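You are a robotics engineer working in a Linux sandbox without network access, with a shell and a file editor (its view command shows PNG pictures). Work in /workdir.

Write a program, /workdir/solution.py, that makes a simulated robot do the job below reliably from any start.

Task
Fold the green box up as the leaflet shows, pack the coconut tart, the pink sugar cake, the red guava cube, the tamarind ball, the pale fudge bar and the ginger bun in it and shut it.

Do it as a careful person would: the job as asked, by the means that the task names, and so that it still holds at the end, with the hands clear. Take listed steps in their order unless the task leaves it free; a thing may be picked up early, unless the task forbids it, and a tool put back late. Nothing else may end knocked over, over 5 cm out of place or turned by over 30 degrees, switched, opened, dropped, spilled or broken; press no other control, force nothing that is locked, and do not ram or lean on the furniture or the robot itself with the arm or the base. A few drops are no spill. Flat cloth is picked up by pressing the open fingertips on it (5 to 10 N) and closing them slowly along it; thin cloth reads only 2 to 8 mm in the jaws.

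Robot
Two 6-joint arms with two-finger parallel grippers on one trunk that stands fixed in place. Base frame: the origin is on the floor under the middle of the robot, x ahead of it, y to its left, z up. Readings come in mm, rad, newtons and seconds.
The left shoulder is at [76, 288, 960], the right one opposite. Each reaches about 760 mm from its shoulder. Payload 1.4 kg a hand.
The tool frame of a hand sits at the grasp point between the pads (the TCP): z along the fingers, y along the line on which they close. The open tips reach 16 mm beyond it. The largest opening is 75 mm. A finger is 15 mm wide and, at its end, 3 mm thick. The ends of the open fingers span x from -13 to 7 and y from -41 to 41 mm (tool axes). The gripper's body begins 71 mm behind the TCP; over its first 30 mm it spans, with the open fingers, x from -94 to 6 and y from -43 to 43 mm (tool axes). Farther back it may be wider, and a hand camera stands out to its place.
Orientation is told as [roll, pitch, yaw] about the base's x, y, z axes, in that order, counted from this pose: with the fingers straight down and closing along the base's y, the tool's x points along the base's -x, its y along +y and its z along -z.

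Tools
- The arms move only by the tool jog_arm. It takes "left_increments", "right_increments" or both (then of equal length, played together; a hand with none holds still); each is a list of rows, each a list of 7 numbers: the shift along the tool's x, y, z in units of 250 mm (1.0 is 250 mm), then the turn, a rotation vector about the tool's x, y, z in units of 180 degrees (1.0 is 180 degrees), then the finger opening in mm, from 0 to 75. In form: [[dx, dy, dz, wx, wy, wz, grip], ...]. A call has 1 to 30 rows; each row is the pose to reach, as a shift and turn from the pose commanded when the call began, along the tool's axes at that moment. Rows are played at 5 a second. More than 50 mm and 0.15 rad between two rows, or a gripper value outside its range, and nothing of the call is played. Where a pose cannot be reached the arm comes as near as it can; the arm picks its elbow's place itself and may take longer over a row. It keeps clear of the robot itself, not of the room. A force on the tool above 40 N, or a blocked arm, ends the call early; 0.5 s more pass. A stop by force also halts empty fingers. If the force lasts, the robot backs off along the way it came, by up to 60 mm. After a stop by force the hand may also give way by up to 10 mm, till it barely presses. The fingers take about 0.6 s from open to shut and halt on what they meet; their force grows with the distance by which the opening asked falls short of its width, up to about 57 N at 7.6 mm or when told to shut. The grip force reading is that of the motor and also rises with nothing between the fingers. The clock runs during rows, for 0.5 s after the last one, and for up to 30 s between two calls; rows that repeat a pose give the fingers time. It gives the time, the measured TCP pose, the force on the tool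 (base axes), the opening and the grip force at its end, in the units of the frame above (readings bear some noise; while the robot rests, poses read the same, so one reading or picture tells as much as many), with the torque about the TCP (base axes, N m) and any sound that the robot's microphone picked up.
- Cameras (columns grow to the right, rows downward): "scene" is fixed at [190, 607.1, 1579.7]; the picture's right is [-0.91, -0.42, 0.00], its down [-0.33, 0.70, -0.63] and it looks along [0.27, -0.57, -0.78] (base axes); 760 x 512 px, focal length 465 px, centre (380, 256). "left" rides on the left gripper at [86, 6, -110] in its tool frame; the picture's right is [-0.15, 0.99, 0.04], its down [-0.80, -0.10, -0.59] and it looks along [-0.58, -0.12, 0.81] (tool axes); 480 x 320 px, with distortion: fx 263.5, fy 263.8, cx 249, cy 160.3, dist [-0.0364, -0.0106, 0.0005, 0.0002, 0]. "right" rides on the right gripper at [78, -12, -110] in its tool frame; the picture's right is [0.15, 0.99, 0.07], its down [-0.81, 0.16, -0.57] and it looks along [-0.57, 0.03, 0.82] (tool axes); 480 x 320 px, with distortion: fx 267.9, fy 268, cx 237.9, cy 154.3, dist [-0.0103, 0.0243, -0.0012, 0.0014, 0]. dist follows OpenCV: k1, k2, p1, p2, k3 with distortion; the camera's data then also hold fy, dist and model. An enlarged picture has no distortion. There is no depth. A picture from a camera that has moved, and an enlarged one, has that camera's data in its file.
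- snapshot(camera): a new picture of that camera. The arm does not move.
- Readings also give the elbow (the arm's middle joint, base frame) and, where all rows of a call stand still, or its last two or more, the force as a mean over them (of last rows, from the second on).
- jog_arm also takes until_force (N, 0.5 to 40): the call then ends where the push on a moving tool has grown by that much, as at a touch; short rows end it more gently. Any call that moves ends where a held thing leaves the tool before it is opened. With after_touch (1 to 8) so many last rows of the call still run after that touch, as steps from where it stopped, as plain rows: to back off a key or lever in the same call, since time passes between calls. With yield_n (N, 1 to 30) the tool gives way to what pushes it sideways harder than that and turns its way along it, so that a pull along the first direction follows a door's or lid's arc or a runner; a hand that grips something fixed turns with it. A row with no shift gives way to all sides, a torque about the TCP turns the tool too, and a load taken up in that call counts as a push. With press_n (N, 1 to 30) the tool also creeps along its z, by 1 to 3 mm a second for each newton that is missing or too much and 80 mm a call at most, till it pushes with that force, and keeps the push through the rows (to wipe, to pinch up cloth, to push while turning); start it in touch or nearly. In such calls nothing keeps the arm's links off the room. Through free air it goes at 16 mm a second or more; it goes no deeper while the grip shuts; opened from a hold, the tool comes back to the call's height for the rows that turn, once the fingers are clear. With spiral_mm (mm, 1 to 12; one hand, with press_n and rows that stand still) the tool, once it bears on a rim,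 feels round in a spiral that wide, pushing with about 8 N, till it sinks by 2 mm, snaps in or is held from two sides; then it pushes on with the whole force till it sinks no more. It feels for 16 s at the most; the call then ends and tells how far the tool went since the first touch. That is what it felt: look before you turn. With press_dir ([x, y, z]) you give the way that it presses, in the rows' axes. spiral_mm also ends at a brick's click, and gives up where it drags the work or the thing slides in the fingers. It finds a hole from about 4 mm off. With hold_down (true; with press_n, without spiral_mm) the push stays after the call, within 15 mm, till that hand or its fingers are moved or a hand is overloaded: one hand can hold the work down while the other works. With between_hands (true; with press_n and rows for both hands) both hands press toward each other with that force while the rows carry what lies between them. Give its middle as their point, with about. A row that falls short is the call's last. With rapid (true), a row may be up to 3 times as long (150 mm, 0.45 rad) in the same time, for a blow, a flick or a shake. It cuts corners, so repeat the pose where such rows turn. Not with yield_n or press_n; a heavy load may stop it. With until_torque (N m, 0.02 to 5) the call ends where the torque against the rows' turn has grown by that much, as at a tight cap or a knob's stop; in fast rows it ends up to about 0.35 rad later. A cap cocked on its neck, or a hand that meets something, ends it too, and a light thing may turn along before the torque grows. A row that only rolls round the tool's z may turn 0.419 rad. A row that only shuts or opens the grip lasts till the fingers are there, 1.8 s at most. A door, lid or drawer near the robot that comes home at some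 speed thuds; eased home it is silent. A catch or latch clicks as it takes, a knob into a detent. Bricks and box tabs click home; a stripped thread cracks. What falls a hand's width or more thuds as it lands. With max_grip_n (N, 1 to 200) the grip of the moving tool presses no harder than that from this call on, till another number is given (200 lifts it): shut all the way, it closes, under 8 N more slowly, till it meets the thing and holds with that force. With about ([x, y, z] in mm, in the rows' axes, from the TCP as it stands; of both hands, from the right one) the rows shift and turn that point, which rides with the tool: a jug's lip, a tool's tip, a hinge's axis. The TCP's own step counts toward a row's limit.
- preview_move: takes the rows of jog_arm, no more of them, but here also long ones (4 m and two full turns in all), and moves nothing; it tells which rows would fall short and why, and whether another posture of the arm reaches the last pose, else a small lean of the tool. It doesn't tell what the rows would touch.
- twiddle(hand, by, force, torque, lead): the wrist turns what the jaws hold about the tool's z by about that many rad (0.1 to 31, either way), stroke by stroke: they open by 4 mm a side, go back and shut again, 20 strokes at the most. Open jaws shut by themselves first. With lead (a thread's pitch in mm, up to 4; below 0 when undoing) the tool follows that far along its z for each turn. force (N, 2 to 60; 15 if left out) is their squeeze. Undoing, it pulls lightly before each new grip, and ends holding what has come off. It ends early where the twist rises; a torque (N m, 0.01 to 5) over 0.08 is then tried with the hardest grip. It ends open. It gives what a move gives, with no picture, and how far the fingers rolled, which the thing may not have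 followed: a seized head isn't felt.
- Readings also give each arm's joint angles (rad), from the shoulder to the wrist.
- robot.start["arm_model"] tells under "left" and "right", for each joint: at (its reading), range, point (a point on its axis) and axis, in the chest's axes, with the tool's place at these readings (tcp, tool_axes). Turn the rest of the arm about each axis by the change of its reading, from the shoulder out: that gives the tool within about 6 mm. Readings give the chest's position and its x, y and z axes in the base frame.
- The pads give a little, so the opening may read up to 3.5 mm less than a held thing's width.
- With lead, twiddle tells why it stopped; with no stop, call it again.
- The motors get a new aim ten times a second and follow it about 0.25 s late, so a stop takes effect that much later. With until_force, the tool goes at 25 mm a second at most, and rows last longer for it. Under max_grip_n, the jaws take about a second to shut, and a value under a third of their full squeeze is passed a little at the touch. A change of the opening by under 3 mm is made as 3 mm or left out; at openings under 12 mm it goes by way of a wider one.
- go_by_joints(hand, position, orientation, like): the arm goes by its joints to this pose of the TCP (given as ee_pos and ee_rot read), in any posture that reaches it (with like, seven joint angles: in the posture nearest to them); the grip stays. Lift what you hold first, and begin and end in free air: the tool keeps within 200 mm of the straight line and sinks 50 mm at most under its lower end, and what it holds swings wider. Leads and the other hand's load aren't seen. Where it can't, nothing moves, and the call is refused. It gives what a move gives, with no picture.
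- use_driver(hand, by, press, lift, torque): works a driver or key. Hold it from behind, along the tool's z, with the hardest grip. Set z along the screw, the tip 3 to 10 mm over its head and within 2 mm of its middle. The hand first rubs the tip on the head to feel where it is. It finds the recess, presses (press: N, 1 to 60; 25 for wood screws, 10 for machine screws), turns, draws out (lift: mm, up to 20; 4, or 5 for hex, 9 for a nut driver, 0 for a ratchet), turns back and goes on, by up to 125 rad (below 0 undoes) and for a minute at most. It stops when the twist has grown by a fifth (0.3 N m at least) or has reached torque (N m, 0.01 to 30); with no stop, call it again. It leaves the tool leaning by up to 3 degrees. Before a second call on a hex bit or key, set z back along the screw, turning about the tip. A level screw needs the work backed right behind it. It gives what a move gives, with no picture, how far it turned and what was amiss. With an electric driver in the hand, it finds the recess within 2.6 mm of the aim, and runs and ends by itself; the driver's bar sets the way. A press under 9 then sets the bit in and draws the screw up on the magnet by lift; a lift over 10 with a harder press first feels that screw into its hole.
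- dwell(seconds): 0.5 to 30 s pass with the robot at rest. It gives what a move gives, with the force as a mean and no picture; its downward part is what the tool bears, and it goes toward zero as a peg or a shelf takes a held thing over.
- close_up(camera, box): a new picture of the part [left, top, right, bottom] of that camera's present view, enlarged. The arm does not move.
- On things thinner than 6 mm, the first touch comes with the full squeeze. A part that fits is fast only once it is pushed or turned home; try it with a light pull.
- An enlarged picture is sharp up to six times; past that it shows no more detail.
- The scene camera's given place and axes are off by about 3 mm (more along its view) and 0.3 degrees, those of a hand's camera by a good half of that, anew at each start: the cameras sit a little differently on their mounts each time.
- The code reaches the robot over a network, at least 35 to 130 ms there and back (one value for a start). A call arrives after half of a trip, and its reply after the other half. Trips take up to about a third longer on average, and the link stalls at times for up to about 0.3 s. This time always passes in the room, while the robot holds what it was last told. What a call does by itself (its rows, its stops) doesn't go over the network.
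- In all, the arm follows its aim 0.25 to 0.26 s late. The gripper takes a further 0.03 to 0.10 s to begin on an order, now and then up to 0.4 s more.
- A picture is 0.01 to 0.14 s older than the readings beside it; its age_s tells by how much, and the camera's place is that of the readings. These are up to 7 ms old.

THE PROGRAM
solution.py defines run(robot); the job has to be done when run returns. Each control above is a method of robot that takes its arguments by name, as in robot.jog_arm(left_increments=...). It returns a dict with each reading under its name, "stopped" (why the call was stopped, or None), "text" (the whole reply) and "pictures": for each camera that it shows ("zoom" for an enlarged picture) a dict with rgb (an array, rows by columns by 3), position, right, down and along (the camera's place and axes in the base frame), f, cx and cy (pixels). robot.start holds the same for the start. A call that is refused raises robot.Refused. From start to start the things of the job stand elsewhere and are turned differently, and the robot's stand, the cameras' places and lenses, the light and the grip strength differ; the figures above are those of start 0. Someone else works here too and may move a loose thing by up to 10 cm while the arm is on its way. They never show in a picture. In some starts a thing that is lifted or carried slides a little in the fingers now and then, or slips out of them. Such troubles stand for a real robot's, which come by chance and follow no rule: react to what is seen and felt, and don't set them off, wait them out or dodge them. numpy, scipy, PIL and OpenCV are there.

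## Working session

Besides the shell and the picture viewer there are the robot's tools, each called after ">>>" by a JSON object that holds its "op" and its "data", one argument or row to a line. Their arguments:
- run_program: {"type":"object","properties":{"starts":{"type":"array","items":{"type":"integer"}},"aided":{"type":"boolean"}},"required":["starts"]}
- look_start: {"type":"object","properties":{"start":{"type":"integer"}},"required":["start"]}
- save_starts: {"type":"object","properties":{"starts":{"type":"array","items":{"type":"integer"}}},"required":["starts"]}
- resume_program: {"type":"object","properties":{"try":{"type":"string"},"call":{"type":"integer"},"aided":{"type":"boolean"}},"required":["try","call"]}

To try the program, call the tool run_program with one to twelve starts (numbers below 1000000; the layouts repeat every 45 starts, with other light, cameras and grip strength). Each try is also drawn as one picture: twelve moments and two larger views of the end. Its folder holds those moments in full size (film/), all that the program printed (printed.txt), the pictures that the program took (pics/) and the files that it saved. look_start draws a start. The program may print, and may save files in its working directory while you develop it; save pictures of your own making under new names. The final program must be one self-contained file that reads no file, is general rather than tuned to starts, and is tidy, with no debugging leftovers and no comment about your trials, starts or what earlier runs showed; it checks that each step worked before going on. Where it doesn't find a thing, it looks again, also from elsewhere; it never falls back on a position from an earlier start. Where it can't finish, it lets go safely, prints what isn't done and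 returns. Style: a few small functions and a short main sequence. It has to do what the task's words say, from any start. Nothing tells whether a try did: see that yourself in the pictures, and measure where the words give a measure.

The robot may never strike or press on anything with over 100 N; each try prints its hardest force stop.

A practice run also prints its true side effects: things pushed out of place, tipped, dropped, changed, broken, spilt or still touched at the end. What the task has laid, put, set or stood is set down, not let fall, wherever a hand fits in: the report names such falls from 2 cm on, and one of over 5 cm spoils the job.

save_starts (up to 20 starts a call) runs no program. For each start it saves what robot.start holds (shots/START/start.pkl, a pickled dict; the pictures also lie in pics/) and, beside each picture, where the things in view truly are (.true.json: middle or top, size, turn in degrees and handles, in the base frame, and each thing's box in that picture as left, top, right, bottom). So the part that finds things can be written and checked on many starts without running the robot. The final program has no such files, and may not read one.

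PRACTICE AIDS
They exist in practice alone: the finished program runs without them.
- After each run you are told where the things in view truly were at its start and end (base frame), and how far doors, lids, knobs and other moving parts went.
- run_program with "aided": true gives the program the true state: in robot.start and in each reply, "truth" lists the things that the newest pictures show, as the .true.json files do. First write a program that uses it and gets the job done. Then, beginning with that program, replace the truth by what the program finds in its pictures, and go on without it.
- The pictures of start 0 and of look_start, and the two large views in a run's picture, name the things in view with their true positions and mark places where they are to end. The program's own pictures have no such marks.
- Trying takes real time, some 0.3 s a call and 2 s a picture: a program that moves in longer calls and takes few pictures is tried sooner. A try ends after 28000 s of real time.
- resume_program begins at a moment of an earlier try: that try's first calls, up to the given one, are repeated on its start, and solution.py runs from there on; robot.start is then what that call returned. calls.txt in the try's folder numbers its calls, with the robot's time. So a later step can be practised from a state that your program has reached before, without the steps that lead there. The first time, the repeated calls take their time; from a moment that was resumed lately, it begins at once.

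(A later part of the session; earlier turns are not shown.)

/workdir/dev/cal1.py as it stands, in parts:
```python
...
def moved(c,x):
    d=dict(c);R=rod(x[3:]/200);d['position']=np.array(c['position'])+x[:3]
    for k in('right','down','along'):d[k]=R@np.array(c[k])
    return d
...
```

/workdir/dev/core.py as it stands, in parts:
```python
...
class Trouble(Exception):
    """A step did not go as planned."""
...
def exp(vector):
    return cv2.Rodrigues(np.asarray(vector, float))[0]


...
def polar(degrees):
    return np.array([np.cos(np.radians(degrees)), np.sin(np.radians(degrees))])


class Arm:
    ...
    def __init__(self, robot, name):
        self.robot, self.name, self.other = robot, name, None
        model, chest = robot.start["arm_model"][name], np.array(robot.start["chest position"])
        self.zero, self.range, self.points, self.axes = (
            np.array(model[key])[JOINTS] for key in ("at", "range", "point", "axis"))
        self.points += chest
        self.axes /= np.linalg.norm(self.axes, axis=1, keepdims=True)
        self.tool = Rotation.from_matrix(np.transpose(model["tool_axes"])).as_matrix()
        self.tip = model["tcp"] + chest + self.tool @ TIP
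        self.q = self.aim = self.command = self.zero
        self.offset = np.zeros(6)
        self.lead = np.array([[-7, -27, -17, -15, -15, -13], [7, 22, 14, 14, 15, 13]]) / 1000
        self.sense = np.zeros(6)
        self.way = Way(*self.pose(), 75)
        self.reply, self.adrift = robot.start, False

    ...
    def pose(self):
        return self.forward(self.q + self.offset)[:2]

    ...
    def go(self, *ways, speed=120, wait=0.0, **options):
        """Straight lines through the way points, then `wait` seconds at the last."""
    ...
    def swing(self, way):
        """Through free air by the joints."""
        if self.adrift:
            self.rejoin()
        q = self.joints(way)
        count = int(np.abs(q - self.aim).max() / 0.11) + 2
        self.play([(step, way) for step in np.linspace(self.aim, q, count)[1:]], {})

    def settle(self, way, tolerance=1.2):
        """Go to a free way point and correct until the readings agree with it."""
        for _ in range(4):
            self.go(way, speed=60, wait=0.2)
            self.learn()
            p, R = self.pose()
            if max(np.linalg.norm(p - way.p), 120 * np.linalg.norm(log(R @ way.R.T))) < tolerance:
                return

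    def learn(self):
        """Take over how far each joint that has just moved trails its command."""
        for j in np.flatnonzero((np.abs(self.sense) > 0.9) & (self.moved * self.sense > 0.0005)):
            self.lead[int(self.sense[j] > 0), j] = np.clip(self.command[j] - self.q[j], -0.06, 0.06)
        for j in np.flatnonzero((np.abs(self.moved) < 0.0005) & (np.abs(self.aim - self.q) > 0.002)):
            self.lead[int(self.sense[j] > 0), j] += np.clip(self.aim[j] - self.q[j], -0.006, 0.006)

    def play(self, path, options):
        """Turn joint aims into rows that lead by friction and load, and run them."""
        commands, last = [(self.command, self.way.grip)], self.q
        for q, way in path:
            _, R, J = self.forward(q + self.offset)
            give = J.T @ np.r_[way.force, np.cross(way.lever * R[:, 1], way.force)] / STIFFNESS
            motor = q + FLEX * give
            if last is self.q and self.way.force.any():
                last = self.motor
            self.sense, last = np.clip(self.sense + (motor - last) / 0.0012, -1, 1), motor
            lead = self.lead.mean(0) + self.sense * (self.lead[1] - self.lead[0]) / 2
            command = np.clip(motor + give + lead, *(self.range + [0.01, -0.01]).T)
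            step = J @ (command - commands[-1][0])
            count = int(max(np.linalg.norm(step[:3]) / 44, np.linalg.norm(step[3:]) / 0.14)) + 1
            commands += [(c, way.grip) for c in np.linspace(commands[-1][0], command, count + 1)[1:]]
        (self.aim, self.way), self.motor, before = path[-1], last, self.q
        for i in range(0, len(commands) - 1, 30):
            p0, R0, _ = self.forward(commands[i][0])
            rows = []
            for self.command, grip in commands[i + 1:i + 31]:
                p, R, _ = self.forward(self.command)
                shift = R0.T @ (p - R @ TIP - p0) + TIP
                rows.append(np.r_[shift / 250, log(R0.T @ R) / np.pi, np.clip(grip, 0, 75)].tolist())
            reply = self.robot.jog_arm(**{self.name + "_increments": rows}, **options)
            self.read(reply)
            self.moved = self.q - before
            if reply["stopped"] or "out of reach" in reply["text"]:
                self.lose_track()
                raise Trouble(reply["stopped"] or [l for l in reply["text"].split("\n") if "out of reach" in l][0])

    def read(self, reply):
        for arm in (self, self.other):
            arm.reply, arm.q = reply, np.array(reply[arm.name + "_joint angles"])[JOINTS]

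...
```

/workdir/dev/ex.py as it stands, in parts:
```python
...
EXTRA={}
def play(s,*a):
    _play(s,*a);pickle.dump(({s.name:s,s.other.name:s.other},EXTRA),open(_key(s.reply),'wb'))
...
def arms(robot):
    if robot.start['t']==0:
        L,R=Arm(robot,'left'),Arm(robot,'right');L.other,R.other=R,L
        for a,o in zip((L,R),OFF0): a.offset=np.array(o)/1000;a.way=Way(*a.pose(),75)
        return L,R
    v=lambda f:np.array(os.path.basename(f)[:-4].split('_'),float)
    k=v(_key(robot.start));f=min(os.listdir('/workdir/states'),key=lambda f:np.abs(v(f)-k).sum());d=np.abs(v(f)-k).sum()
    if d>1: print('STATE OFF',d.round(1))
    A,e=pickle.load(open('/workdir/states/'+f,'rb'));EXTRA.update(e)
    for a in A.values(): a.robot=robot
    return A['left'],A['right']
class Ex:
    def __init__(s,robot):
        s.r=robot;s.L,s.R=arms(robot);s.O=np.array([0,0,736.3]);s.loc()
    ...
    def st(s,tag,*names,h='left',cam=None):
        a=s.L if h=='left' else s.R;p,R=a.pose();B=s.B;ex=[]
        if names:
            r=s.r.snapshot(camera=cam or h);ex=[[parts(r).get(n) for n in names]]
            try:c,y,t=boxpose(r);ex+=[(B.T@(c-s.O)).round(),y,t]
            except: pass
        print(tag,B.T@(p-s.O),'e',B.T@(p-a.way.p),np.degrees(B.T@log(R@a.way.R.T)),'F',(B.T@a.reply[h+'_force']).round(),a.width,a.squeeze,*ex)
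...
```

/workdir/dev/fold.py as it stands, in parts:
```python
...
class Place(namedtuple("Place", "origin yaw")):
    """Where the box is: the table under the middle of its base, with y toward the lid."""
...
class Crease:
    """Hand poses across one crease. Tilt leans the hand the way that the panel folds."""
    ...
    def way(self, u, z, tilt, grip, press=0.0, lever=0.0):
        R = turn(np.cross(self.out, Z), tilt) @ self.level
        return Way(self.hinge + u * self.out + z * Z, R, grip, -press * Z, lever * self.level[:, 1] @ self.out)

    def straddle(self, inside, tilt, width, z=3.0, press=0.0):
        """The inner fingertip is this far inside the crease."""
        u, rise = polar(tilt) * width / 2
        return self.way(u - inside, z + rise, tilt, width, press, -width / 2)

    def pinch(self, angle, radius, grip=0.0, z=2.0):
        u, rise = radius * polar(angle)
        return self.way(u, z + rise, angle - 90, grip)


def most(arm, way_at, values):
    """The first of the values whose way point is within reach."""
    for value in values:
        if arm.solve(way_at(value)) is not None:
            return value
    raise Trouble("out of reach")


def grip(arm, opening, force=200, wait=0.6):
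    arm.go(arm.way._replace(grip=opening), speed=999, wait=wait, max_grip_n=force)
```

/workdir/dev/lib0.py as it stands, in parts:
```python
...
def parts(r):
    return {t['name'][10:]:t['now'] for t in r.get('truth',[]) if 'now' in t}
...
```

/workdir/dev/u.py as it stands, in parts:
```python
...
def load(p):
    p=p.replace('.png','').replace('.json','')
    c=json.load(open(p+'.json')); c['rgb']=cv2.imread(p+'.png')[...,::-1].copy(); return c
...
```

>>> {"op": "resume_program", "data": {
  "try": "035_start0",
  "call": 38,
  "aided": true
}}

```text
start 0: the program ran to its end; ended at 97 s after 25 calls; force stops 0; side effects: none; picture: runs/036_start0/film.png
truly, at the start (base frame, mm): green box middle [428.0, 93.0, 738.0], turned 19.0 degrees; coconut tart middle [664.0, -187.0, 751.0], turned -24.0 degrees; green box inside top [427.0, 95.0, 739.0], turned 19.0 degrees; pink sugar cake middle [620.0, -255.0, 752.0], turned -53.0 degrees; red guava cube middle [514.0, -202.0, 752.0], turned 165.0 degrees; tamarind ball middle [566.0, -325.0, 753.0], turned 88.0 degrees; pale fudge bar middle [590.0, -146.0, 750.0], turned -166.0 degrees; ginger bun middle [499.0, -278.0, 752.0], turned 173.0 degrees; green box left side middle [307.0, 51.0, 738.0], turned to 0.0 degrees (shut 90.0, open 0.0); green box left back ear middle [273.0, 149.0, 738.0], turned to 0.0 degrees (shut 90.0, open 0.0); green box left front ear middle [341.0, -48.0, 738.0], turned to 0.0 degrees (shut 90.0, open 0.0); green box back wall middle [394.0, 191.0, 738.0], turned to -0.0 degrees (shut 90.0, open 0.0); green box front wall middle [462.0, -4.0, 738.0], turned to -0.0 degrees (shut 90.0, open 0.0); green box wall top middle [470.0, -28.0, 738.0],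 turned to -0.0 degrees (shut 90.0, open 0.0); green box left lid wing middle [249.0, 248.0, 738.0], turned to 0.0 degrees (shut 90.0, open 0.0); green box inner wall middle [478.0, -51.0, 738.0], turned to 0.0 degrees (shut 90.0, open 0.0)
truly, at the end (base frame, mm): green box middle [419.0, 92.0, 738.0], turned 18.0 degrees; coconut tart middle [664.0, -187.0, 751.0], turned -24.0 degrees; green box inside top [419.0, 94.0, 739.0], turned 18.0 degrees; pink sugar cake middle [620.0, -255.0, 752.0], turned -53.0 degrees; red guava cube middle [514.0, -202.0, 752.0], turned 165.0 degrees; tamarind ball middle [566.0, -325.0, 753.0], turned 88.0 degrees; pale fudge bar middle [590.0, -146.0, 750.0], turned -166.0 degrees; ginger bun middle [499.0, -278.0, 752.0], turned 173.0 degrees; green box left side middle [299.0, 53.0, 746.0], turned to 22.5 degrees (shut 90.0, open 0.0); green box left back ear middle [267.0, 150.0, 746.0], turned to 0.0 degrees (shut 90.0, open 0.0); green box left front ear middle [332.0, -47.0, 746.0], turned to 0.0 degrees (shut 90.0, open 0.0); green box back wall middle [387.0, 190.0, 738.0], turned to 0.0 degrees (shut 90.0, open 0.0); green box left lid wing middle [243.0, 249.0, 738.0], turned to 0.0 degrees (shut 90.0, open 0.0); green box front wall middle [452.0, -6.0, 738.0], turned to 0.2 degrees (shut 90.0, open 0.0); green box wall top middle [459.0, -30.0, 738.0], turned to -0.0 degrees (shut 90.0, open 0.0); green box inner wall middle [467.0, -53.0, 738.0], turned to -0.0 degrees (shut 90.0, open 0.0)
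truly, parts that move: green box left side turns from 90 (shut) to 0 (open) degrees: 0 at the start, 0 to 46.3 on the way, 22.5 at the end; green box left back ear turns from 90 (shut) to 0 (open) degrees: 0 at the start, 0 to 0.1 on the way, 0 at the end; green box left front ear turns from 90 (shut) to 0 (open) degrees: 0 at the start, 0 to 0 on the way, 0 at the end; green box back wall turns from 90 (shut) to 0 (open) degrees: -0 at the start, -0 to 0.1 on the way, 0 at the end; green box front wall turns from 90 (shut) to 0 (open) degrees: -0 at the start, -0 to 0.2 on the way, 0.2 at the end; green box wall top turns from 90 (shut) to 0 (open) degrees: -0 at the start, -0 to -0 on the way, -0 at the end; green box left lid wing turns from 90 (shut) to 0 (open) degrees: 0 at the start, 0 to 0 on the way, 0 at the end; green box inner wall turns from 90 (shut) to 0 (open) degrees: 0 at the start, 0 to 0 on the way, -0 at the end
shut [-124.1   29.9   -4.7] e [-6.1  9.9 -6.3] [ 1.7  1.1 -0.1] F [ 0. -1. 29.] 64.5 16.3
35 [-121.9   28.4   12.3] e [ 1.8  8.4 -2. ] [ 3.7 -0.7 -1.4] F [ 2. -4. 22.] 37.6 14.0 [45.8] [3. 0. 2.] 18.0 0
35 [-122.4   29.2   12.5] e [ 1.3  9.2 -1.9] [ 3.4 -0.1 -1.6] F [-0. -3. 22.] 37.6 22.9 [46.3] [2. 0. 2.] 18.0 0
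free [-112.7   18.8   56.4] e [-1.4 -1.2 -5.1] [ 1.2  0.1 -0.3] F [-1. -0. -3.] 74.6 0.1 [22.5] [2. 0. 2.] 18.0 0
pre [-149.2   15.4   34.9] e [ 0.3 -4.6  4.9] [-1.2 -0.   0. ] F [-1. -5. -3.] 39.6 0.0 [22.5] [0. 0. 2.] 18.0 0
```

```bash
cd /workdir; cat > solution.py <<'E'
import sys,os
sys.path.insert(0,'/workdir/dev')
from ex import *
def run(robot):
    x=Ex(robot);L=x.L;P=x.look();log_=[]
    rng=np.random.default_rng(0)
    ol=L.learn
    def rec(k):
        p,R=L.pose();log_.append((k,L.aim.copy(),L.command.copy(),L.q.copy(),L.sense.copy(),L.moved.copy(),p-L.way.p))
    for i in range(24):
        sd=rng.choice([-1,1]);c=Crease(Place(np.array([380,280,760.]),0),(sd*106.5,rng.uniform(-100,100)),sd*X,Y)
        t=rng.uniform(-15,30)
        L.swing(c.way(0,70,t,75));rec(-1)
        for k in range(4):
            L.go(c.way(0,25,t,75),speed=60,wait=.2);rec(k);L.learn()
    pickle.dump(log_,open('log.pkl','wb'))
E
```

```text
(no output)
```

>>> {"op": "run_program", "data": {
  "starts": [0],
  "aided": true
}}

```text
start 0: the program ran to its end; ended at 154 s after 122 calls; force stops 0; side effects: none; picture: runs/037_start0/film.png
truly, at the start (base frame, mm): green box middle [428.0, 93.0, 738.0], turned 19.0 degrees; coconut tart middle [664.0, -187.0, 751.0], turned -24.0 degrees; green box inside top [427.0, 95.0, 739.0], turned 19.0 degrees; pink sugar cake middle [620.0, -255.0, 752.0], turned -53.0 degrees; red guava cube middle [514.0, -202.0, 752.0], turned 165.0 degrees; tamarind ball middle [566.0, -325.0, 753.0], turned 88.0 degrees; pale fudge bar middle [590.0, -146.0, 750.0], turned -166.0 degrees; ginger bun middle [499.0, -278.0, 752.0], turned 173.0 degrees; green box left side middle [307.0, 51.0, 738.0], turned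 to 0.0 degrees (shut 90.0, open 0.0); green box left back ear middle [273.0, 149.0, 738.0], turned to 0.0 degrees (shut 90.0, open 0.0); green box left front ear middle [341.0, -48.0, 738.0], turned to 0.0 degrees (shut 90.0, open 0.0); green box back wall middle [394.0, 191.0, 738.0], turned to -0.0 degrees (shut 90.0, open 0.0); green box front wall middle [462.0, -4.0, 738.0], turned to -0.0 degrees (shut 90.0, open 0.0); green box wall top middle [470.0, -28.0, 738.0], turned to -0.0 degrees (shut 90.0, open 0.0); green box left lid wing middle [249.0, 248.0, 738.0], turned to 0.0 degrees (shut 90.0, open 0.0); green box inner wall middle [478.0, -51.0, 738.0], turned to 0.0 degrees (shut 90.0, open 0.0)
truly, at the end (base frame, mm): green box middle [428.0, 93.0, 738.0], turned 19.0 degrees; coconut tart middle [664.0, -187.0, 751.0], turned -24.0 degrees; green box inside top [427.0, 95.0, 739.0], turned 19.0 degrees; pink sugar cake middle [620.0, -255.0, 752.0], turned -53.0 degrees; red guava cube middle [514.0, -202.0, 752.0], turned 165.0 degrees; tamarind ball middle [566.0, -325.0, 753.0], turned 88.0 degrees; pale fudge bar middle [590.0, -146.0, 750.0], turned -166.0 degrees; ginger bun middle [499.0, -278.0, 752.0], turned 173.0 degrees; green box left lid wing middle [249.0, 248.0, 738.0], turned to 0.0 degrees (shut 90.0, open 0.0); green box left back ear middle [273.0, 149.0, 738.0], turned to 0.0 degrees (shut 90.0, open 0.0); green box lid middle [362.0, 284.0, 738.0], turned to 0.0 degrees (shut 90.0, open 0.0); green box back wall middle [394.0, 191.0, 738.0], turned to -0.0 degrees (shut 90.0, open 0.0); green box lid flap middle [331.0, 372.0, 738.0], turned to 0.0 degrees (shut 90.0, open 0.0); green box left side middle [307.0, 51.0, 738.0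], turned to 0.0 degrees (shut 90.0, open 0.0); green box right lid wing middle [473.0, 325.0, 738.0], turned to 0.0 degrees (shut 90.0, open 0.0); green box right back ear middle [515.0, 232.0, 738.0], turned to 0.0 degrees (shut 90.0, open 0.0)
truly, parts that move: green box left side turns from 90 (shut) to 0 (open) degrees: 0 at the start, 0 to 0 on the way, 0 at the end; green box left back ear turns from 90 (shut) to 0 (open) degrees: 0 at the start, 0 to 0 on the way, 0 at the end; green box left front ear turns from 90 (shut) to 0 (open) degrees: 0 at the start, 0 to 0 on the way, 0 at the end; green box back wall turns from 90 (shut) to 0 (open) degrees: -0 at the start, -0 to -0 on the way, -0 at the end; green box front wall turns from 90 (shut) to 0 (open) degrees: -0 at the start, -0 to -0 on the way, -0 at the end; green box wall top turns from 90 (shut) to 0 (open) degrees: -0 at the start, -0 to -0 on the way, -0 at the end; green box left lid wing turns from 90 (shut) to 0 (open) degrees: 0 at the start, 0 to 0 on the way, 0 at the end; green box inner wall turns from 90 (shut) to 0 (open) degrees: 0 at the start, 0 to 0 on the way, 0 at the end
```

```bash
cd /workdir; python3 -c "
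import pickle,numpy as np
np.set_printoptions(linewidth=200,suppress=True,precision=0)
L=pickle.load(open('runs/037_start0/log.pkl','rb'))
f=lambda v:' '.join('%4d'%round(a) for a in v)
for k,aim,cmd,q,s,m,e in L[:45]:
    print('%2d'%k,'err',f((q-aim)*1000),'| lead',f((cmd-q)*1000),'| mv',f(m*1000),'|',f(e))
print([np.round(np.percentile([np.linalg.norm(l[6]) for l in L if l[0]==k],[50,90]),1).tolist() for k in range(-1,4)])
"
```

```text
-1 err   -2    7  -10   -2    3   28 | lead   -5   15   -7   16  -18  -41 | mv -406  592 -582  223  -58 -1961 |    1    1    0
 0 err    3   -7   13   -2   -4    0 | lead    4   29    1  -13  -11  -13 | mv    5   25  129 -145   -7  -28 |   -2   -1    0
 1 err   -2   -7   13   -2    1   -1 | lead   -5   37  -30   16   14  -12 | mv   -5    0    0    0    5   -1 |   -2    2    1
 2 err    3    7    2   -2   -1    0 | lead    4   29  -25   19    6   -3 | mv    5   14  -11    0   -2    1 |   -1   -1   -3
 3 err   -2    2    2    0    1    0 | lead   -2  -29  -26   19   13   -5 | mv   -5   -5    0    2    2    0 |    0    1   -1
-1 err    3   -2  -21   41  -11   -3 | lead    4  -27   22  -53   25   16 | mv  195 -561  826 -820  192  166 |   -3   -2    3
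 0 err    1    5   -8    8   -1    2 | lead   -3   24   10  -20   15   11 | mv   -2  100   71 -185   10    5 |    0   -1    0
 1 err    0    3   -2   -1   -1    1 | lead   -3  -31   12  -19   16   -9 | mv   -1   -2    6   -9    0   -1 |    1   -1   -1
 2 err    0    1   -1    1   -1    1 | lead   -2  -32   13    4   16  -13 | mv    0   -2    1    2    0    0 |    0    0    0
 3 err    0    0    3    1    1    1 | lead   -2  -32   11   -4   14  -13 | mv    0   -1    4    0    2    0 |   -1    1   -1
-1 err   -1  -10   -7  -11   18   30 | lead   -2  -22   18   30  -29  -43 | mv -306 -173   17  162  -98 -255 |    5    3    8
 0 err   -1    1   -4   10    3    5 | lead    0   23   15  -28  -14  -18 | mv    0  108   65 -138  -15  -25 |   -1    1    0
 1 err   -1    1   -4   -6   -3    4 | lead    3   -1   19  -22  -12  -22 | mv    0    0    0  -16   -6   -1 |    3   -1    1
 2 err   -1   -1    5    8    1   -9 | lead    6  -22   14   11   13  -14 | mv    0   -2    9   14    4  -13 |   -3    1   -1
 3 err   -1    1  -15   -4   -1   -5 | lead    8   -2   -9  -18    0   16 | mv    0    2  -20  -12   -2    4 |    7   -1    4
-1 err    0  -20   -7   15  -13   -3 | lead    7  -12   22  -33   25   18 | mv   46 -201  143  -94   26   35 |    2   -3    8
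 0 err    3    0   11   -5   -2    6 | lead    3   23    3  -13   14    9 | mv    3  138   72 -192   11    9 |   -4   -1   -3
 1 err   -2    0    9   -9   -2    2 | lead   -1   21  -18   21   16  -16 | mv   -5    0   -2   -4    0   -4 |   -2    1   -2
 2 err    3    0   -1   -3   -2   -1 | lead    2   20  -17   15   16  -15 | mv    5    0  -10    6    0   -3 |    1   -2    1
 3 err    0    0   -1    4    1   -1 | lead   -2   18   -7   11   13   -7 | mv   -3    0    0    7    3    0 |    0    0    0
-1 err    2    1    1  -37    9  -14 | lead    5   -6  -19   48  -21   23 | mv  361    0 -265 1057 -267  326 |    8   -3   -5
 0 err    0   10   -5   -1    1   -4 | lead   -2   13    9  -12  -13   13 | mv   -2  108   50 -120   -8   10 |    1    0   -2
 1 err    0   -4   -1   -1    1    3 | lead   -3  -28   10    0  -13   11 | mv    0  -14    4    0    0    7 |    1   -1    1
 2 err    0   -4    4   -1    1    0 | lead   -3   17    7   11  -13  -15 | mv    0    0    5    0    0   -3 |    0    0    0
 3 err    0    0   -3   -1    1    0 | lead   -3   16  -14   12  -13  -13 | mv    0    4   -7    0    0    0 |    1   -1    0
-1 err    3   -1    9    6  -10    4 | lead   -5  -27  -23  -18   23  -19 | mv -115  -30 -192 -409  310  -94 |   -5   -1   -3
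 0 err    3  -13   -1    9   -3   -2 | lead   -5   30    8  -21   16  -13 | mv    0   75   52 -146    7   -6 |    0   -2    5
 1 err    3    0    3   -7   -1    0 | lead   -8   30    5  -14   17    6 | mv    0   13    4  -16    2    2 |    0   -2    0
 2 err   -2    1    1   -5    1    0 | lead   -6   29  -15   15   17    5 | mv   -5    1   -2    2    2    0 |    1    1    0
 3 err    3    0    1    0    1    0 | lead    1    8  -16   15    8    5 | mv    5   -1    0    5    0    0 |   -1   -1    0
-1 err  -12   -5   18  -28   10   25 | lead    6  -23  -33   44  -23  -38 | mv -438  -96  -75  279 -114 -380 |   -1    7   -1
 0 err    4    2   -1   -2   -2    0 | lead    3   27    5  -12  -11  -13 | mv   16   89   49 -124  -12  -25 |    1   -2   -1
 1 err   -3    0   -1   -3    2   -3 | lead   -3  -18    6   17    6  -10 | mv   -7   -2    0   -1    4   -3 |    1    2    0
 2 err    4    0    1   -2   -2    0 | lead   -1  -17    4   17   -9   11 | mv    7    0    2    1   -4    3 |    0   -2    0
 3 err    0    0    1    0    2    0 | lead   -3  -16   -7   18    6    9 | mv   -4    0    0    2    4    0 |    0    0    0
-1 err   -5  -12  -13    6    2  -16 | lead    4  -16   17   12  -11   26 | mv  449 -545  520  232  -27  437 |    6   -1    5
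 0 err   -2   18  -10    2    2    1 | lead    1    9   15  -14  -11    9 | mv    3  154   83 -209    0   17 |    1    0   -2
 1 err   -4   -1    3   -5    1   -1 | lead    6  -27   12   -8  -10   -1 | mv   -2  -19   13   -7   -1   -2 |    1    1    0
 2 err   -4    0    1    0    1   -1 | lead    6   -7  -15   18  -11    5 | mv    0    1   -2    5    0    0 |    0    1    0
 3 err    0    0    1    2    1   -1 | lead    6   -2  -16   17  -11   10 | mv    4    0    0    2    0    0 |    0    0    0
-1 err   -1  -16   14  -32    9  -10 | lead    7   26  -29   49  -20   19 | mv   57   81 -306  359  -86   35 |    6   -1   -1
 0 err    1  -13    9    4    6   -5 | lead    5   23    3  -12  -17   14 | mv    2  110   63 -138   -3    5 |   -2    2    2
 1 err   -1    4    6   -1   -3   -5 | lead    2   19  -22  -11  -14   19 | mv   -2   17   -3   -5   -9    0 |   -3    1   -2
 2 err   -1    1   -6    1    6    2 | lead    4  -27  -16    3   10   16 | mv    0   -3  -12    2    9    7 |    2    0    1
 3 err   -1   -3   -6    1    0   -1 | lead    5  -24    8   -6  -14   -9 | mv    0   -4    0    0   -6   -3 |    3   -1    1
[[6.1, 9.4], [2.7, 5.1], [1.6, 2.8], [1.9, 3.8], [1.2, 4.7]]
```

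```bash
cd /workdir; python3 - <<'E'
s=open('dev/core.py').read()
a=s.index('    def settle(');b=s.index('    def play(')
s=s[:a]+'''    def settle(self, way, tolerance=2.0):
        """Go to a free way point and nudge the joints until the readings agree with it."""
        before = self.q
        self.go(way, speed=70, wait=0.4)
        for j in np.flatnonzero((self.q - before) * self.sense > 0.01):
            side = int(self.sense[j] > 0)
            self.lead[side, j] += np.clip(self.command[j] - self.q[j] - self.lead[side, j], -0.015, 0.015) / 4
        for _ in range(4):
            if np.linalg.norm(self.pose()[0] - way.p) < tolerance:
                return
            miss = np.where(np.abs(self.aim - self.q) > 0.003, self.aim - self.q, 0)
            self.nudge = np.where(miss * self.sense < 0, 0, self.nudge + np.clip(0.8 * miss, -0.015, 0.015))
            self.sense = np.where(miss, np.sign(miss), self.sense)
            self.go(way, wait=0.2)

'''+s[b:]
s=s.replace("self.sense = np.zeros(6)","self.sense, self.nudge = np.zeros((2, 6))")
s=s.replace("""            self.sense, last = np.clip(""","""            self.nudge = self.nudge * np.exp(-np.abs(motor - last) / 0.03)
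            self.sense, last = np.clip(""")
s=s.replace("motor + give + lead,","motor + give + lead + self.nudge,")
s=s.replace("""(self.aim, self.way), self.motor, before = path[-1], last, self.q""","(self.aim, self.way), self.motor = path[-1], last").replace("            self.moved = self.q - before\n","")
s=s.replace("[[-7, -27, -17, -15, -15, -13], [7, 22, 14, 14, 15, 13]]","[[-4, -25, -19, -14, -13, -13], [4, 23, 10, 15, 14, 12]]")
open('dev/core.py','w').write(s)
s=open('dev/ex.py').read()
s=s.replace("    for a in A.values(): a.robot=robot\n","    for a in A.values():\n        a.robot=robot\n        if not hasattr(a,'nudge'): a.nudge=np.zeros(6);a.lead=np.array([[-4, -25, -19, -14, -13, -13], [4, 23, 10, 15, 14, 12]])/1000\n")
open('dev/ex.py','w').write(s)
E
tail -2 runs/036_start0/calls.txt
cat > solution.py <<'E'
import sys,os
sys.path.insert(0,'/workdir/dev')
from ex import *
def tips(c,a,u,z,press,k=1):
    d=np.array([u+a,z-3]);w=np.linalg.norm(d);t=np.degrees(np.arctan2(d[1],d[0]))
    return c.way((u-a)/2,(z+3)/2,t,w,press,-k*w/2)
def run(robot):
    x=Ex(robot);L=x.L
    sd,n=-1,'left side'
    C=lambda P:Crease(P,(sd*106.5,20),sd*X,Y)
    P=x.look();c=C(P)
    O=lambda u,z,t,w:c.way(*(np.array([u,z])-polar(t)*w/2),t,w)
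    L.go(O(62,40,-25,50));L.settle(O(50,12,-25,50));x.st('pre')
    L.go(O(44,4,-25,50),O(25,5,-25,25),c.pinch(65,8,0),speed=30,wait=.6);x.st('catch',n)
    L.go(c.pinch(90,8,z=6),speed=60);x.st('up',n)
    Q=Place(np.array([390,290,P.origin[2]]),0);c=C(Q)
    L.go(c.pinch(90,8,z=6),speed=80,wait=2);x.st('carried',n)
    L.go(c.pinch(62,8),speed=60);grip(L,30);L.go(c.pinch(62,70,30));x.st('off',n)
    c=C(x.look());print(x.O,x.yaw)
    L.go(tips(c,36,38,3,0)._replace(p=c.hinge+70*Z));L.settle(c.straddle(38,5,75,z=16))
    L.go(c.straddle(38,5,75,press=3),c.straddle(38,5,75,press=12),speed=30);x.st('landed',n)
    for al in(90,110,130,150,170):
        u,z=24*polar(al)+[0,3]
        L.go(tips(c,52,u+(8 if al==90 else 2),z,18,1 if al<130 else 0),speed=30);x.st(al,n)
    L.go(L.way,wait=4);x.st('held',n,cam='scene')
    L.go(tips(c,52,0,27,8),c.straddle(52,10,75,press=5),c.straddle(52,10,75),c.straddle(45,0,75,z=70),speed=40);x.st('off',n)
    robot.dwell(seconds=10);x.st('later',n)
    L.go(L.way)
E
```

```text
62 97.2 s jog_arm
63 97.3 s snapshot
```

>>> {"op": "resume_program", "data": {
  "try": "036_start0",
  "call": 63,
  "aided": true
}}

```text
start 0: the program crashed; ended at 115 s after 14 calls; force stops 0; side effects: sweet box left side is still touched; picture: runs/038_start0/film.png
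truly, at the start (base frame, mm): green box middle [428.0, 93.0, 738.0], turned 19.0 degrees; coconut tart middle [664.0, -187.0, 751.0], turned -24.0 degrees; green box inside top [427.0, 95.0, 739.0], turned 19.0 degrees; pink sugar cake middle [620.0, -255.0, 752.0], turned -53.0 degrees; red guava cube middle [514.0, -202.0, 752.0], turned 165.0 degrees; tamarind ball middle [566.0, -325.0, 753.0], turned 88.0 degrees; pale fudge bar middle [590.0, -146.0, 750.0], turned -166.0 degrees; ginger bun middle [499.0, -278.0, 752.0], turned 173.0 degrees; green box left side middle [307.0, 51.0, 738.0], turned to 0.0 degrees (shut 90.0, open 0.0); green box left back ear middle [273.0, 149.0, 738.0], turned to 0.0 degrees (shut 90.0, open 0.0); green box left front ear middle [341.0, -48.0, 738.0], turned to 0.0 degrees (shut 90.0, open 0.0); green box back wall middle [394.0, 191.0, 738.0], turned to -0.0 degrees (shut 90.0, open 0.0); green box front wall middle [462.0, -4.0, 738.0], turned to -0.0 degrees (shut 90.0, open 0.0); green box wall top middle [470.0, -28.0, 738.0], turned to -0.0 degrees (shut 90.0, open 0.0); green box left lid wing middle [249.0, 248.0, 738.0], turned to 0.0 degrees (shut 90.0, open 0.0); green box inner wall middle [478.0, -51.0, 738.0], turned to 0.0 degrees (shut 90.0, open 0.0)
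truly, at the end (base frame, mm): green box middle [418.0, 280.0, 739.0], turned -1.0 degrees; coconut tart middle [664.0, -187.0, 751.0], turned -24.0 degrees; green box inside top [418.0, 282.0, 741.0], turned -1.0 degrees; pink sugar cake middle [620.0, -255.0, 752.0], turned -53.0 degrees; red guava cube middle [514.0, -202.0, 752.0], turned 165.0 degrees; tamarind ball middle [566.0, -325.0, 753.0], turned 88.0 degrees; pale fudge bar middle [590.0, -146.0, 750.0], turned -166.0 degrees; ginger bun middle [499.0, -278.0, 752.0], turned 173.0 degrees; green box left side middle [310.0, 281.0, 761.0], turned to 86.0 degrees (shut 90.0, open 0.0); green box left back ear middle [311.0, 384.0, 759.0], turned to 0.0 degrees (shut 90.0, open 0.0); green box back wall middle [419.0, 383.0, 738.0], turned to 0.9 degrees (shut 90.0, open 0.0); green box front wall middle [417.0, 177.0, 741.0], turned to 0.1 degrees (shut 90.0, open 0.0); green box left lid wing middle [302.0, 485.0, 738.0], turned to 0.0 degrees (shut 90.0, open 0.0); green box wall top middle [417.0, 152.0, 741.0], turned to -0.0 degrees (shut 90.0, open 0.0); green box lid middle [420.0, 481.0, 738.0], turned to -0.0 degrees (shut 90.0, open 0.0); green box inner wall middle [417.0, 128.0, 742.0], turned to -0.0 degrees (shut 90.0, open 0.0)
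truly, parts that move: green box left side turns from 90 (shut) to 0 (open) degrees: 0 at the start, 0 to 86 on the way, 86 at the end; green box left back ear turns from 90 (shut) to 0 (open) degrees: 0 at the start, 0 to 0.1 on the way, 0 at the end; green box left front ear turns from 90 (shut) to 0 (open) degrees: 0 at the start, 0 to 0 on the way, 0 at the end; green box back wall turns from 90 (shut) to 0 (open) degrees: -0 at the start, -0 to 0.9 on the way, 0.9 at the end; green box front wall turns from 90 (shut) to 0 (open) degrees: -0 at the start, -0 to 0.2 on the way, 0.1 at the end; green box wall top turns from 90 (shut) to 0 (open) degrees: -0 at the start, -0 to -0 on the way, -0 at the end; green box left lid wing turns from 90 (shut) to 0 (open) degrees: 0 at the start, 0 to 0 on the way, 0 at the end; green box inner wall turns from 90 (shut) to 0 (open) degrees: 0 at the start, 0 to 0 on the way, -0 at the end
pre [-134.7   20.5   21.1] e [-0.9  0.5 -1.5] [0.3 0.9 0. ] F [ 2. -6. -3.] 49.5 0.1
catch [-100.5   21.8   25.7] e [ 9.4  1.8 16.4] [ 2.4 -3.8  0.3] F [-5.  2. 12.] 2.2 56.4 [59.0] [22. -7.  2.] 17.0 0
up [-87.6  22.3  29.5] e [18.9  2.3 15.5] [ 2.5 -4.6 -0.7] F [-2.  3.  9.] 2.0 56.6 [84.3] [22. -7.  2.] 17.0 0
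carried [-36.8 241.8  30.1] e [24.7 -7.4 16.1] [ 0.8 -4.  -0.3] F [ 1. -6.  9.] 2.0 57.4 [86.0] [ 57. 179.   3.] -1.0 1
Traceback (most recent call last):
  File "solution.py", line 18, in run
    L.go(c.pinch(62,8),speed=60);grip(L,30);L.go(c.pinch(62,70,30));x.st('off',n)
    ~~~~^^^^^^^^^^^^^^^^^^^^^^^^
  File "/workdir/dev/core.py", line 107, in go
    q = self.joints(way, q)
  File "/workdir/dev/core.py", line 93, in joints
    raise Trouble(f"the {self.name} hand cannot reach {np.round(way.p)}")
core.Trouble: the left hand cannot reach [280. 310. 745.]
```

```bash
cd /workdir; tail -2 runs/038_start0/calls.txt
python3 - <<'E'
s=open('solution.py').read()
a=s.index("    O=lambda");b=s.index("    c=C(x.look());print")
s=s[:a]+"""    L.go(c.pinch(88,26),c.pinch(70,26),speed=60);x.st('back',n);grip(L,40);L.go(c.pinch(80,70,40));x.st('off',n)
"""+s[b:]
open('solution.py','w').write(s)
E
```

```text
76 114.5 s jog_arm
77 114.5 s snapshot
```

>>> {"op": "resume_program", "data": {
  "try": "038_start0",
  "call": 77,
  "aided": true
}}

```text
start 0: the program ran to its end; ended at 156 s after 33 calls; force stops 0; side effects: none; picture: runs/039_start0/film.png
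truly, at the start (base frame, mm): green box middle [428.0, 93.0, 738.0], turned 19.0 degrees; coconut tart middle [664.0, -187.0, 751.0], turned -24.0 degrees; green box inside top [427.0, 95.0, 739.0], turned 19.0 degrees; pink sugar cake middle [620.0, -255.0, 752.0], turned -53.0 degrees; red guava cube middle [514.0, -202.0, 752.0], turned 165.0 degrees; tamarind ball middle [566.0, -325.0, 753.0], turned 88.0 degrees; pale fudge bar middle [590.0, -146.0, 750.0], turned -166.0 degrees; ginger bun middle [499.0, -278.0, 752.0], turned 173.0 degrees; green box left side middle [307.0, 51.0, 738.0], turned to 0.0 degrees (shut 90.0, open 0.0); green box left back ear middle [273.0, 149.0, 738.0], turned to 0.0 degrees (shut 90.0, open 0.0); green box left front ear middle [341.0, -48.0, 738.0], turned to 0.0 degrees (shut 90.0, open 0.0); green box back wall middle [394.0, 191.0, 738.0], turned to -0.0 degrees (shut 90.0, open 0.0); green box front wall middle [462.0, -4.0, 738.0], turned to -0.0 degrees (shut 90.0, open 0.0); green box wall top middle [470.0, -28.0, 738.0], turned to -0.0 degrees (shut 90.0, open 0.0); green box left lid wing middle [249.0, 248.0, 738.0], turned to 0.0 degrees (shut 90.0, open 0.0); green box inner wall middle [478.0, -51.0, 738.0], turned to 0.0 degrees (shut 90.0, open 0.0)
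truly, at the end (base frame, mm): green box middle [431.0, 278.0, 738.0], turned -1.0 degrees; coconut tart middle [664.0, -187.0, 751.0], turned -24.0 degrees; green box inside top [431.0, 279.0, 739.0], turned -1.0 degrees; pink sugar cake middle [620.0, -255.0, 752.0], turned -53.0 degrees; red guava cube middle [514.0, -202.0, 752.0], turned 165.0 degrees; tamarind ball middle [566.0, -325.0, 753.0], turned 88.0 degrees; pale fudge bar middle [590.0, -146.0, 750.0], turned -166.0 degrees; ginger bun middle [499.0, -278.0, 752.0], turned 173.0 degrees; green box left side middle [308.0, 280.0, 752.0], turned to 41.1 degrees (shut 90.0, open 0.0); green box left back ear middle [310.0, 382.0, 752.0], turned to 0.0 degrees (shut 90.0, open 0.0); green box left front ear middle [307.0, 174.0, 752.0], turned to 0.0 degrees (shut 90.0, open 0.0); green box back wall middle [433.0, 381.0, 738.0], turned to -0.0 degrees (shut 90.0, open 0.0); green box front wall middle [430.0, 175.0, 738.0], turned to 0.0 degrees (shut 90.0, open 0.0); green box wall top middle [429.0, 150.0, 738.0], turned to -0.0 degrees (shut 90.0, open 0.0); green box left lid wing middle [316.0, 484.0, 738.0], turned to 0.0 degrees (shut 90.0, open 0.0); green box inner wall middle [429.0, 125.0, 738.0], turned to -0.0 degrees (shut 90.0, open 0.0)
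truly, parts that move: green box left side turns from 90 (shut) to 0 (open) degrees: 0 at the start, 0 to 86 on the way, 41.1 at the end; green box left back ear turns from 90 (shut) to 0 (open) degrees: 0 at the start, 0 to 0 on the way, 0 at the end; green box left front ear turns from 90 (shut) to 0 (open) degrees: 0 at the start, 0 to 0 on the way, 0 at the end; green box back wall turns from 90 (shut) to 0 (open) degrees: -0 at the start, -0 to 0.9 on the way, -0 at the end; green box front wall turns from 90 (shut) to 0 (open) degrees: -0 at the start, -0 to 0.2 on the way, 0 at the end; green box wall top turns from 90 (shut) to 0 (open) degrees: -0 at the start, -0 to -0 on the way, -0 at the end; green box left lid wing turns from 90 (shut) to 0 (open) degrees: 0 at the start, 0 to 0 on the way, 0 at the end; green box inner wall turns from 90 (shut) to 0 (open) degrees: 0 at the start, 0 to 0 on the way, -0 at the end
back [-118.4   26.4   29.8] e [-3.   6.4  3.4] [2.1 1.9 0.4] F [ 3. -0. -1.] 2.0 57.1 [71.4] [-1. -3.  3.] -2.0 1
off [-92.6  15.3  81.4] e [26.1 -4.7 10.5] [-0.1 -3.9  0.1] F [-1. -2. -2.] 40.0 0.2 [48.8] [ 5. -4.  2.] -1.0 0
[423.  276.  736.3] -1.0
landed [-113.8   18.4    4.4] e [-7.9 -1.6 -1.9] [-0.3  2.8 -0.2] F [-0. -1. 18.] 73.5 0.1 [48.8] [0. 0. 2.] -1.0 0
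90 [-106.6   18.1   14.9] e [-22.1  -1.9  -0.1] [ 0.4  6.8 -0. ] F [-2. -0. 17.] 65.1 0.1 [52.3] [0. 0. 2.] -1.0 0
110 [-102.2   17.3   13.8] e [-24.8  -2.7  -0.4] [-0.1  7.5 -0.1] F [-2. -1. 16.] 50.2 0.0 [47.6] [-1. -0.  2.] -1.0 0
130 [-99.2  17.   11.5] e [-25.4  -3.   -0.7] [-0.2  8.3 -0.3] F [-5.  0. 15.] 41.6 0.1 [47.6] [-2. -1.  2.] -2.0 0
150 [-98.4  17.2   7.6] e [-27.3  -2.8  -1.4] [-0.8  7.7 -0.3] F [ 5. -1. 12.] 34.5 0.0 [47.6] [-3. -1.  2.] -2.0 0
170 [-99.2  16.1   3.5] e [-29.5  -3.9  -1.5] [-1.   7.6  0. ] F [ 3. -2. 17.] 31.2 0.1 [47.6] [-3. -1.  2.] -2.0 0
held [-98.2  15.9   3.7] e [-28.6  -4.1  -1.4] [-1.   7.1  0.3] F [ 3. -0. 16.] 31.2 0.1 [47.6] [-3. -1.  2.] -2.0 0
off [-97.6  20.5  70.4] e [1.4 0.5 0.4] [ 0.4  1.4 -0. ] F [ 4.  1. -1.] 75.0 0.1 [41.1] [8. 2. 2.] -1.0 0
later [-97.6  20.5  70.4] e [1.4 0.5 0.4] [ 0.4  1.4 -0. ] F [ 4.  1. -1.] 75.0 0.1 [41.1] [8. 2. 2.] -1.0 0
```

```bash
cd /workdir; tail -1 runs/039_start0/calls.txt
cat >> dev/fold.py <<'E'


DEBUG = lambda *a, **k: None


def stroke(arm, crease, width, rest):
    """Pin the card with one fingertip and lift the panel's edge with the other, by friction."""
    start, inside = (-4.5 if rest < 3 else -2), 68.5 - width
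    tilt = most(arm, lambda t: crease.straddle(20, t + 4, 75, z=30), range(14 if rest < 3 else 55, 5, -3))
    arm.swing(crease.straddle(inside, start, 75, z=70))
    arm.settle(crease.straddle(inside, start, 75, z=20))
    arm.go(*(crease.straddle(inside, start, 75, press=press) for press in (0, 4, 23)), speed=30)
    grip(arm, 0, 15, 1.0)
    DEBUG("shut")
    def hold(t, span):
        return crease.straddle(span - width + 2, t, span, press=23)._replace(grip=0)
    arm.go(hold(min(tilt, 14), arm.width), speed=60)
    DEBUG("14")
    if tilt > 17 and arm.width > 20:
        arm.go(hold(17, width - 3), hold(tilt, width - 3), speed=60, max_grip_n=22)
    if arm.width > 20:
        arm.go(arm.way, wait=5)
    DEBUG(tilt)
    grip(arm, 75)
    arm.go(arm.way._replace(force=0 * Z), arm.way._replace(force=0 * Z, p=arm.way.p + 45 * Z))


def catch(arm, crease, width, rest):
    """Take a raised panel by its faces. Gives the radius at which it is held."""
    def outer(u, z, tilt, span):
        return crease.way(*([u, z] - polar(tilt) * span / 2), tilt, span)
    edge, top = width * polar(rest)
    tilt = most(arm, lambda t: outer(edge + 20, 4, t - 3, 50), range(int(np.clip(rest - 60, -25, 0)), 10, 3))
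    z = max(4, 3 + top / 2 + 17 * polar(tilt)[1])
    arm.swing(outer(edge + 25, top + 35, tilt, 55))
    arm.settle(outer(edge + 14, z + 6, tilt, 55))
    DEBUG("pre")
    arm.go(outer(edge + 8, z, tilt, 45), outer(0.65 * edge + 3, z, tilt, 20), outer(0.3 * edge, width / 2, tilt, 0), speed=40, wait=0.6)
    DEBUG("catch")
    if not 1 < arm.width < 5:
        raise Trouble("missed")
    return (arm.pose()[0][2] - crease.hinge[2] - 2) / polar(tilt)[0]
E
cat > dev/steps.py <<'E'
from ex import *
import fold
PAN={'left side':((-106.5,20),-X,Y,42.5),'right side':((106.5,20),X,Y,42.5),'left lid wing':((-101.7,212),-X,-Y,35),'right lid wing':((101.7,212),X,-Y,35),'lid flap':((0,277.5),Y,-X,35),'inner wall':((0,-131.3),-Y,-X,40.5)}
def ang(x,n):
    for cam in('left','scene','right'):
        a=parts(x.r.snapshot(camera=cam)).get(n)
        if a is not None: return a
def cre(P,n): return Crease(P,*PAN[n][:3])
def raise_(x,n,need):
    fold.DEBUG=lambda t:x.st(t,n)
    for k in range(5):
        rest=ang(x,n) or 0;print('rest',rest)
        if rest>=need: return rest
        stroke(x.L,cre(x.look(),n),PAN[n][3],rest)
def over(x,n,rest,to=None,then=None,top=155):
    L=x.L;P=x.look();c=cre(P,n);fold.DEBUG=lambda t:x.st(t,n)
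    r=catch(L,c,PAN[n][3],rest);print('r',r)
    L.go(c.pinch(90,r),speed=80)
    if to: c=cre(to,n);L.go(c.pinch(90,r,z=4),speed=80)
    a=most(L,lambda a:c.pinch(a+3,r),range(top,100,-2))
    L.go(*(c.pinch(b,r) for b in np.linspace(90,a,4)),speed=70,wait=10);x.st(a,n)
    b=.59*a
    L.go(*(c.pinch(b,r) for b in np.linspace(a,b,4)),speed=100)
    if then: c=cre(then,n);L.go(c.pinch(b,r,z=4),speed=80)
    L.settle(c.pinch(b,r),4);x.st('back',n)
    grip(L,45);L.go(c.pinch(b,80,45));x.st('off',n)
E
cat > solution.py <<'E'
import sys,os
sys.path.insert(0,'/workdir/dev')
from steps import *
def run(robot):
    x=Ex(robot);z=x.O[2]
    over(x,'left side',41,to=Place(np.array([370,280,z]),0))
    print(x.look())
    r=raise_(x,'right side',33)
    over(x,'right side',r)
E
```

```text
110 155.7 s jog_arm
```

>>> {"op": "resume_program", "data": {
  "try": "039_start0",
  "call": 110,
  "aided": true
}}

```text
start 0: the program crashed; ended at 235 s after 54 calls; force stops 1, the hardest at 40 N; side effects: sweet box is still touched; picture: runs/040_start0/film.png
truly, at the start (base frame, mm): green box middle [428.0, 93.0, 738.0], turned 19.0 degrees; coconut tart middle [664.0, -187.0, 751.0], turned -24.0 degrees; green box inside top [427.0, 95.0, 739.0], turned 19.0 degrees; pink sugar cake middle [620.0, -255.0, 752.0], turned -53.0 degrees; red guava cube middle [514.0, -202.0, 752.0], turned 165.0 degrees; tamarind ball middle [566.0, -325.0, 753.0], turned 88.0 degrees; pale fudge bar middle [590.0, -146.0, 750.0], turned -166.0 degrees; ginger bun middle [499.0, -278.0, 752.0], turned 173.0 degrees; green box left side middle [307.0, 51.0, 738.0], turned to 0.0 degrees (shut 90.0, open 0.0); green box left back ear middle [273.0, 149.0, 738.0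], turned to 0.0 degrees (shut 90.0, open 0.0); green box left front ear middle [341.0, -48.0, 738.0], turned to 0.0 degrees (shut 90.0, open 0.0); green box back wall middle [394.0, 191.0, 738.0], turned to -0.0 degrees (shut 90.0, open 0.0); green box front wall middle [462.0, -4.0, 738.0], turned to -0.0 degrees (shut 90.0, open 0.0); green box wall top middle [470.0, -28.0, 738.0], turned to -0.0 degrees (shut 90.0, open 0.0); green box left lid wing middle [249.0, 248.0, 738.0], turned to 0.0 degrees (shut 90.0, open 0.0); green box inner wall middle [478.0, -51.0, 738.0], turned to 0.0 degrees (shut 90.0, open 0.0)
truly, at the end (base frame, mm): green box middle [367.0, 280.0, 738.0], turned -1.0 degrees; coconut tart middle [664.0, -187.0, 751.0], turned -24.0 degrees; green box inside top [367.0, 282.0, 739.0], turned -1.0 degrees; pink sugar cake middle [620.0, -255.0, 752.0], turned -53.0 degrees; red guava cube middle [514.0, -202.0, 752.0], turned 165.0 degrees; tamarind ball middle [566.0, -325.0, 753.0], turned 88.0 degrees; pale fudge bar middle [590.0, -146.0, 750.0], turned -166.0 degrees; ginger bun middle [499.0, -278.0, 752.0], turned 173.0 degrees; green box right side middle [495.0, 279.0, 742.0], turned to 11.9 degrees (shut 90.0, open 0.0); green box right back ear middle [496.0, 382.0, 743.0], turned to 1.1 degrees (shut 90.0, open 0.0); green box right front ear middle [494.0, 174.0, 742.0], turned to 0.1 degrees (shut 90.0, open 0.0); green box back wall middle [368.0, 384.0, 738.0], turned to 0.1 degrees (shut 90.0, open 0.0); green box front wall middle [366.0, 177.0, 738.0], turned to 0.2 degrees (shut 90.0, open 0.0); green box wall top middle [366.0, 152.0, 738.0], turned to -0.0 degrees (shut 90.0, open 0.0); green box right lid wing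 middle [488.0, 483.0, 738.0], turned to 0.3 degrees (shut 90.0, open 0.0); green box inner wall middle [366.0, 128.0, 738.0], turned to -0.0 degrees (shut 90.0, open 0.0)
truly, parts that move: green box left side turns from 90 (shut) to 0 (open) degrees: 0 at the start, 0 to 136.3 on the way, 80.9 at the end; green box left back ear turns from 90 (shut) to 0 (open) degrees: 0 at the start, -2.8 to 0 on the way, -1.2 at the end; green box left front ear turns from 90 (shut) to 0 (open) degrees: 0 at the start, -2.7 to 0 on the way, -1.2 at the end; green box back wall turns from 90 (shut) to 0 (open) degrees: -0 at the start, -0 to 0.9 on the way, 0.1 at the end; green box front wall turns from 90 (shut) to 0 (open) degrees: -0 at the start, -0 to 0.2 on the way, 0.2 at the end; green box wall top turns from 90 (shut) to 0 (open) degrees: -0 at the start, -0 to -0 on the way, -0 at the end; green box left lid wing turns from 90 (shut) to 0 (open) degrees: 0 at the start, 0 to 0 on the way, 0 at the end; green box inner wall turns from 90 (shut) to 0 (open) degrees: 0 at the start, 0 to 0 on the way, -0 at the end
.7  0.5  0.2] [0.3 1.6 0.1] F [ 4. -2. -2.] 55.0 0.0 [41.1] [0. 0. 2.] -1.0 0
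catch [-109.    20.6   25.6] e [7.1 0.6 4.4] [ 0.6  0.2 -0.1] F [-0. -1. -4.] 2.6 12.7 [70.5] [ 6. -1.  2.] -1.0 0
r 24.99913799505915
139 [-142.    19.    19.1] e [ 7.  -0.4  0.7] [ 0.5 -0.2 -0.3] F [-4. -1.  4.] 2.9 13.1 [136.3] [-51.   0.   2.] 0.0 0
back [-171.4   20.1   29.6] e [-0.1  1.1  2.8] [0.5 1.4 0.1] F [ 5.  1. -2.] 2.6 12.1 [82.9] [-62.   1.   4.] 0.0 1
off [-166.2   15.    85.9] e [12.8 -3.8  4.7] [-0.2 -0.7 -0.1] F [-1.  2. -3.] 45.1 0.1 [80.9] [-62.   1.   2.] 0.0 0
Place(origin=array([369. , 280. , 736.3]), yaw=0.0)
rest 0
shut [124.6  18.7  -6.9] e [ 6.7 -1.3 -6.9] [-0.4 -0.4 -0.3] F [-1. -1. 27.] 47.7 12.3 [0.6] [3. 0. 2.] 0.0 0
14 [123.   16.5   1.9] e [ 0.6 -3.5 -6.9] [-1.2  0.4 -0.6] F [ 2. -1. 26.] 46.9 14.8 [20.9] [3. 0. 2.] 0.0 0
14 [122.6  16.9   1.6] e [ 0.2 -3.1 -7.2] [-1.1  0.4 -0.5] F [ 2. -0. 25.] 46.6 14.7 [20.9] [3. 0. 2.] 0.0 0
rest 6.7
shut [115.5  16.7  -6.9] e [-2.5 -3.3 -8.6] [-0.5  1.1 -0.1] F [-0. -0. 29.] 65.1 14.7 [6.7] [2. 0. 2.] 0.0 0
14 [112.1  15.8   3.4] e [-1.4 -4.2 -7.4] [-1.1  0.8 -0.3] F [ 2.  1. 26.] 62.5 9.9 [32.8] [2. 0. 2.] 0.0 0
Traceback (most recent call last):
  File "solution.py", line 8, in run
    r=raise_(x,'right side',33)
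  File "/workdir/dev/steps.py", line 14, in raise_
    stroke(x.L,cre(x.look(),n),PAN[n][3],rest)
    ~~~~~~^^^^^^^^^^^^^^^^^^^^^^^^^^^^^^^^^^^^
  File "/workdir/dev/fold.py", line 70, in stroke
    arm.go(hold(17, width - 3), hold(tilt, width - 3), speed=60, max_grip_n=22)
    ~~~~~~^^^^^^^^^^^^^^^^^^^^^^^^^^^^^^^^^^^^^^^^^^^^^^^^^^^^^^^^^^^^^^^^^^^^^
  File "/workdir/dev/core.py", line 110, in go
    self.play(path + path[-1:] * int(5 * wait), options)
    ~~~~~~~~~^^^^^^^^^^^^^^^^^^^^^^^^^^^^^^^^^^^^^^^^^^^
  File "/workdir/dev/ex.py", line 11, in play
    _play(s,*a);pickle.dump(({s.name:s,s.other.name:s.other},EXTRA),open(_key(s.reply),'wb'))
    ~~~~~^^^^^^
  File "/workdir/dev/core.py", line 163, in play
    raise Trouble(reply["stopped"] or [l for l in reply["text"].split("\n") if "out of reach" in l][0])
core.Trouble: stopped in row 5 (left hand): the force on the tool passed its limit at 40 N (the readings are from after the stop); the commanded pose is now the measured one
```

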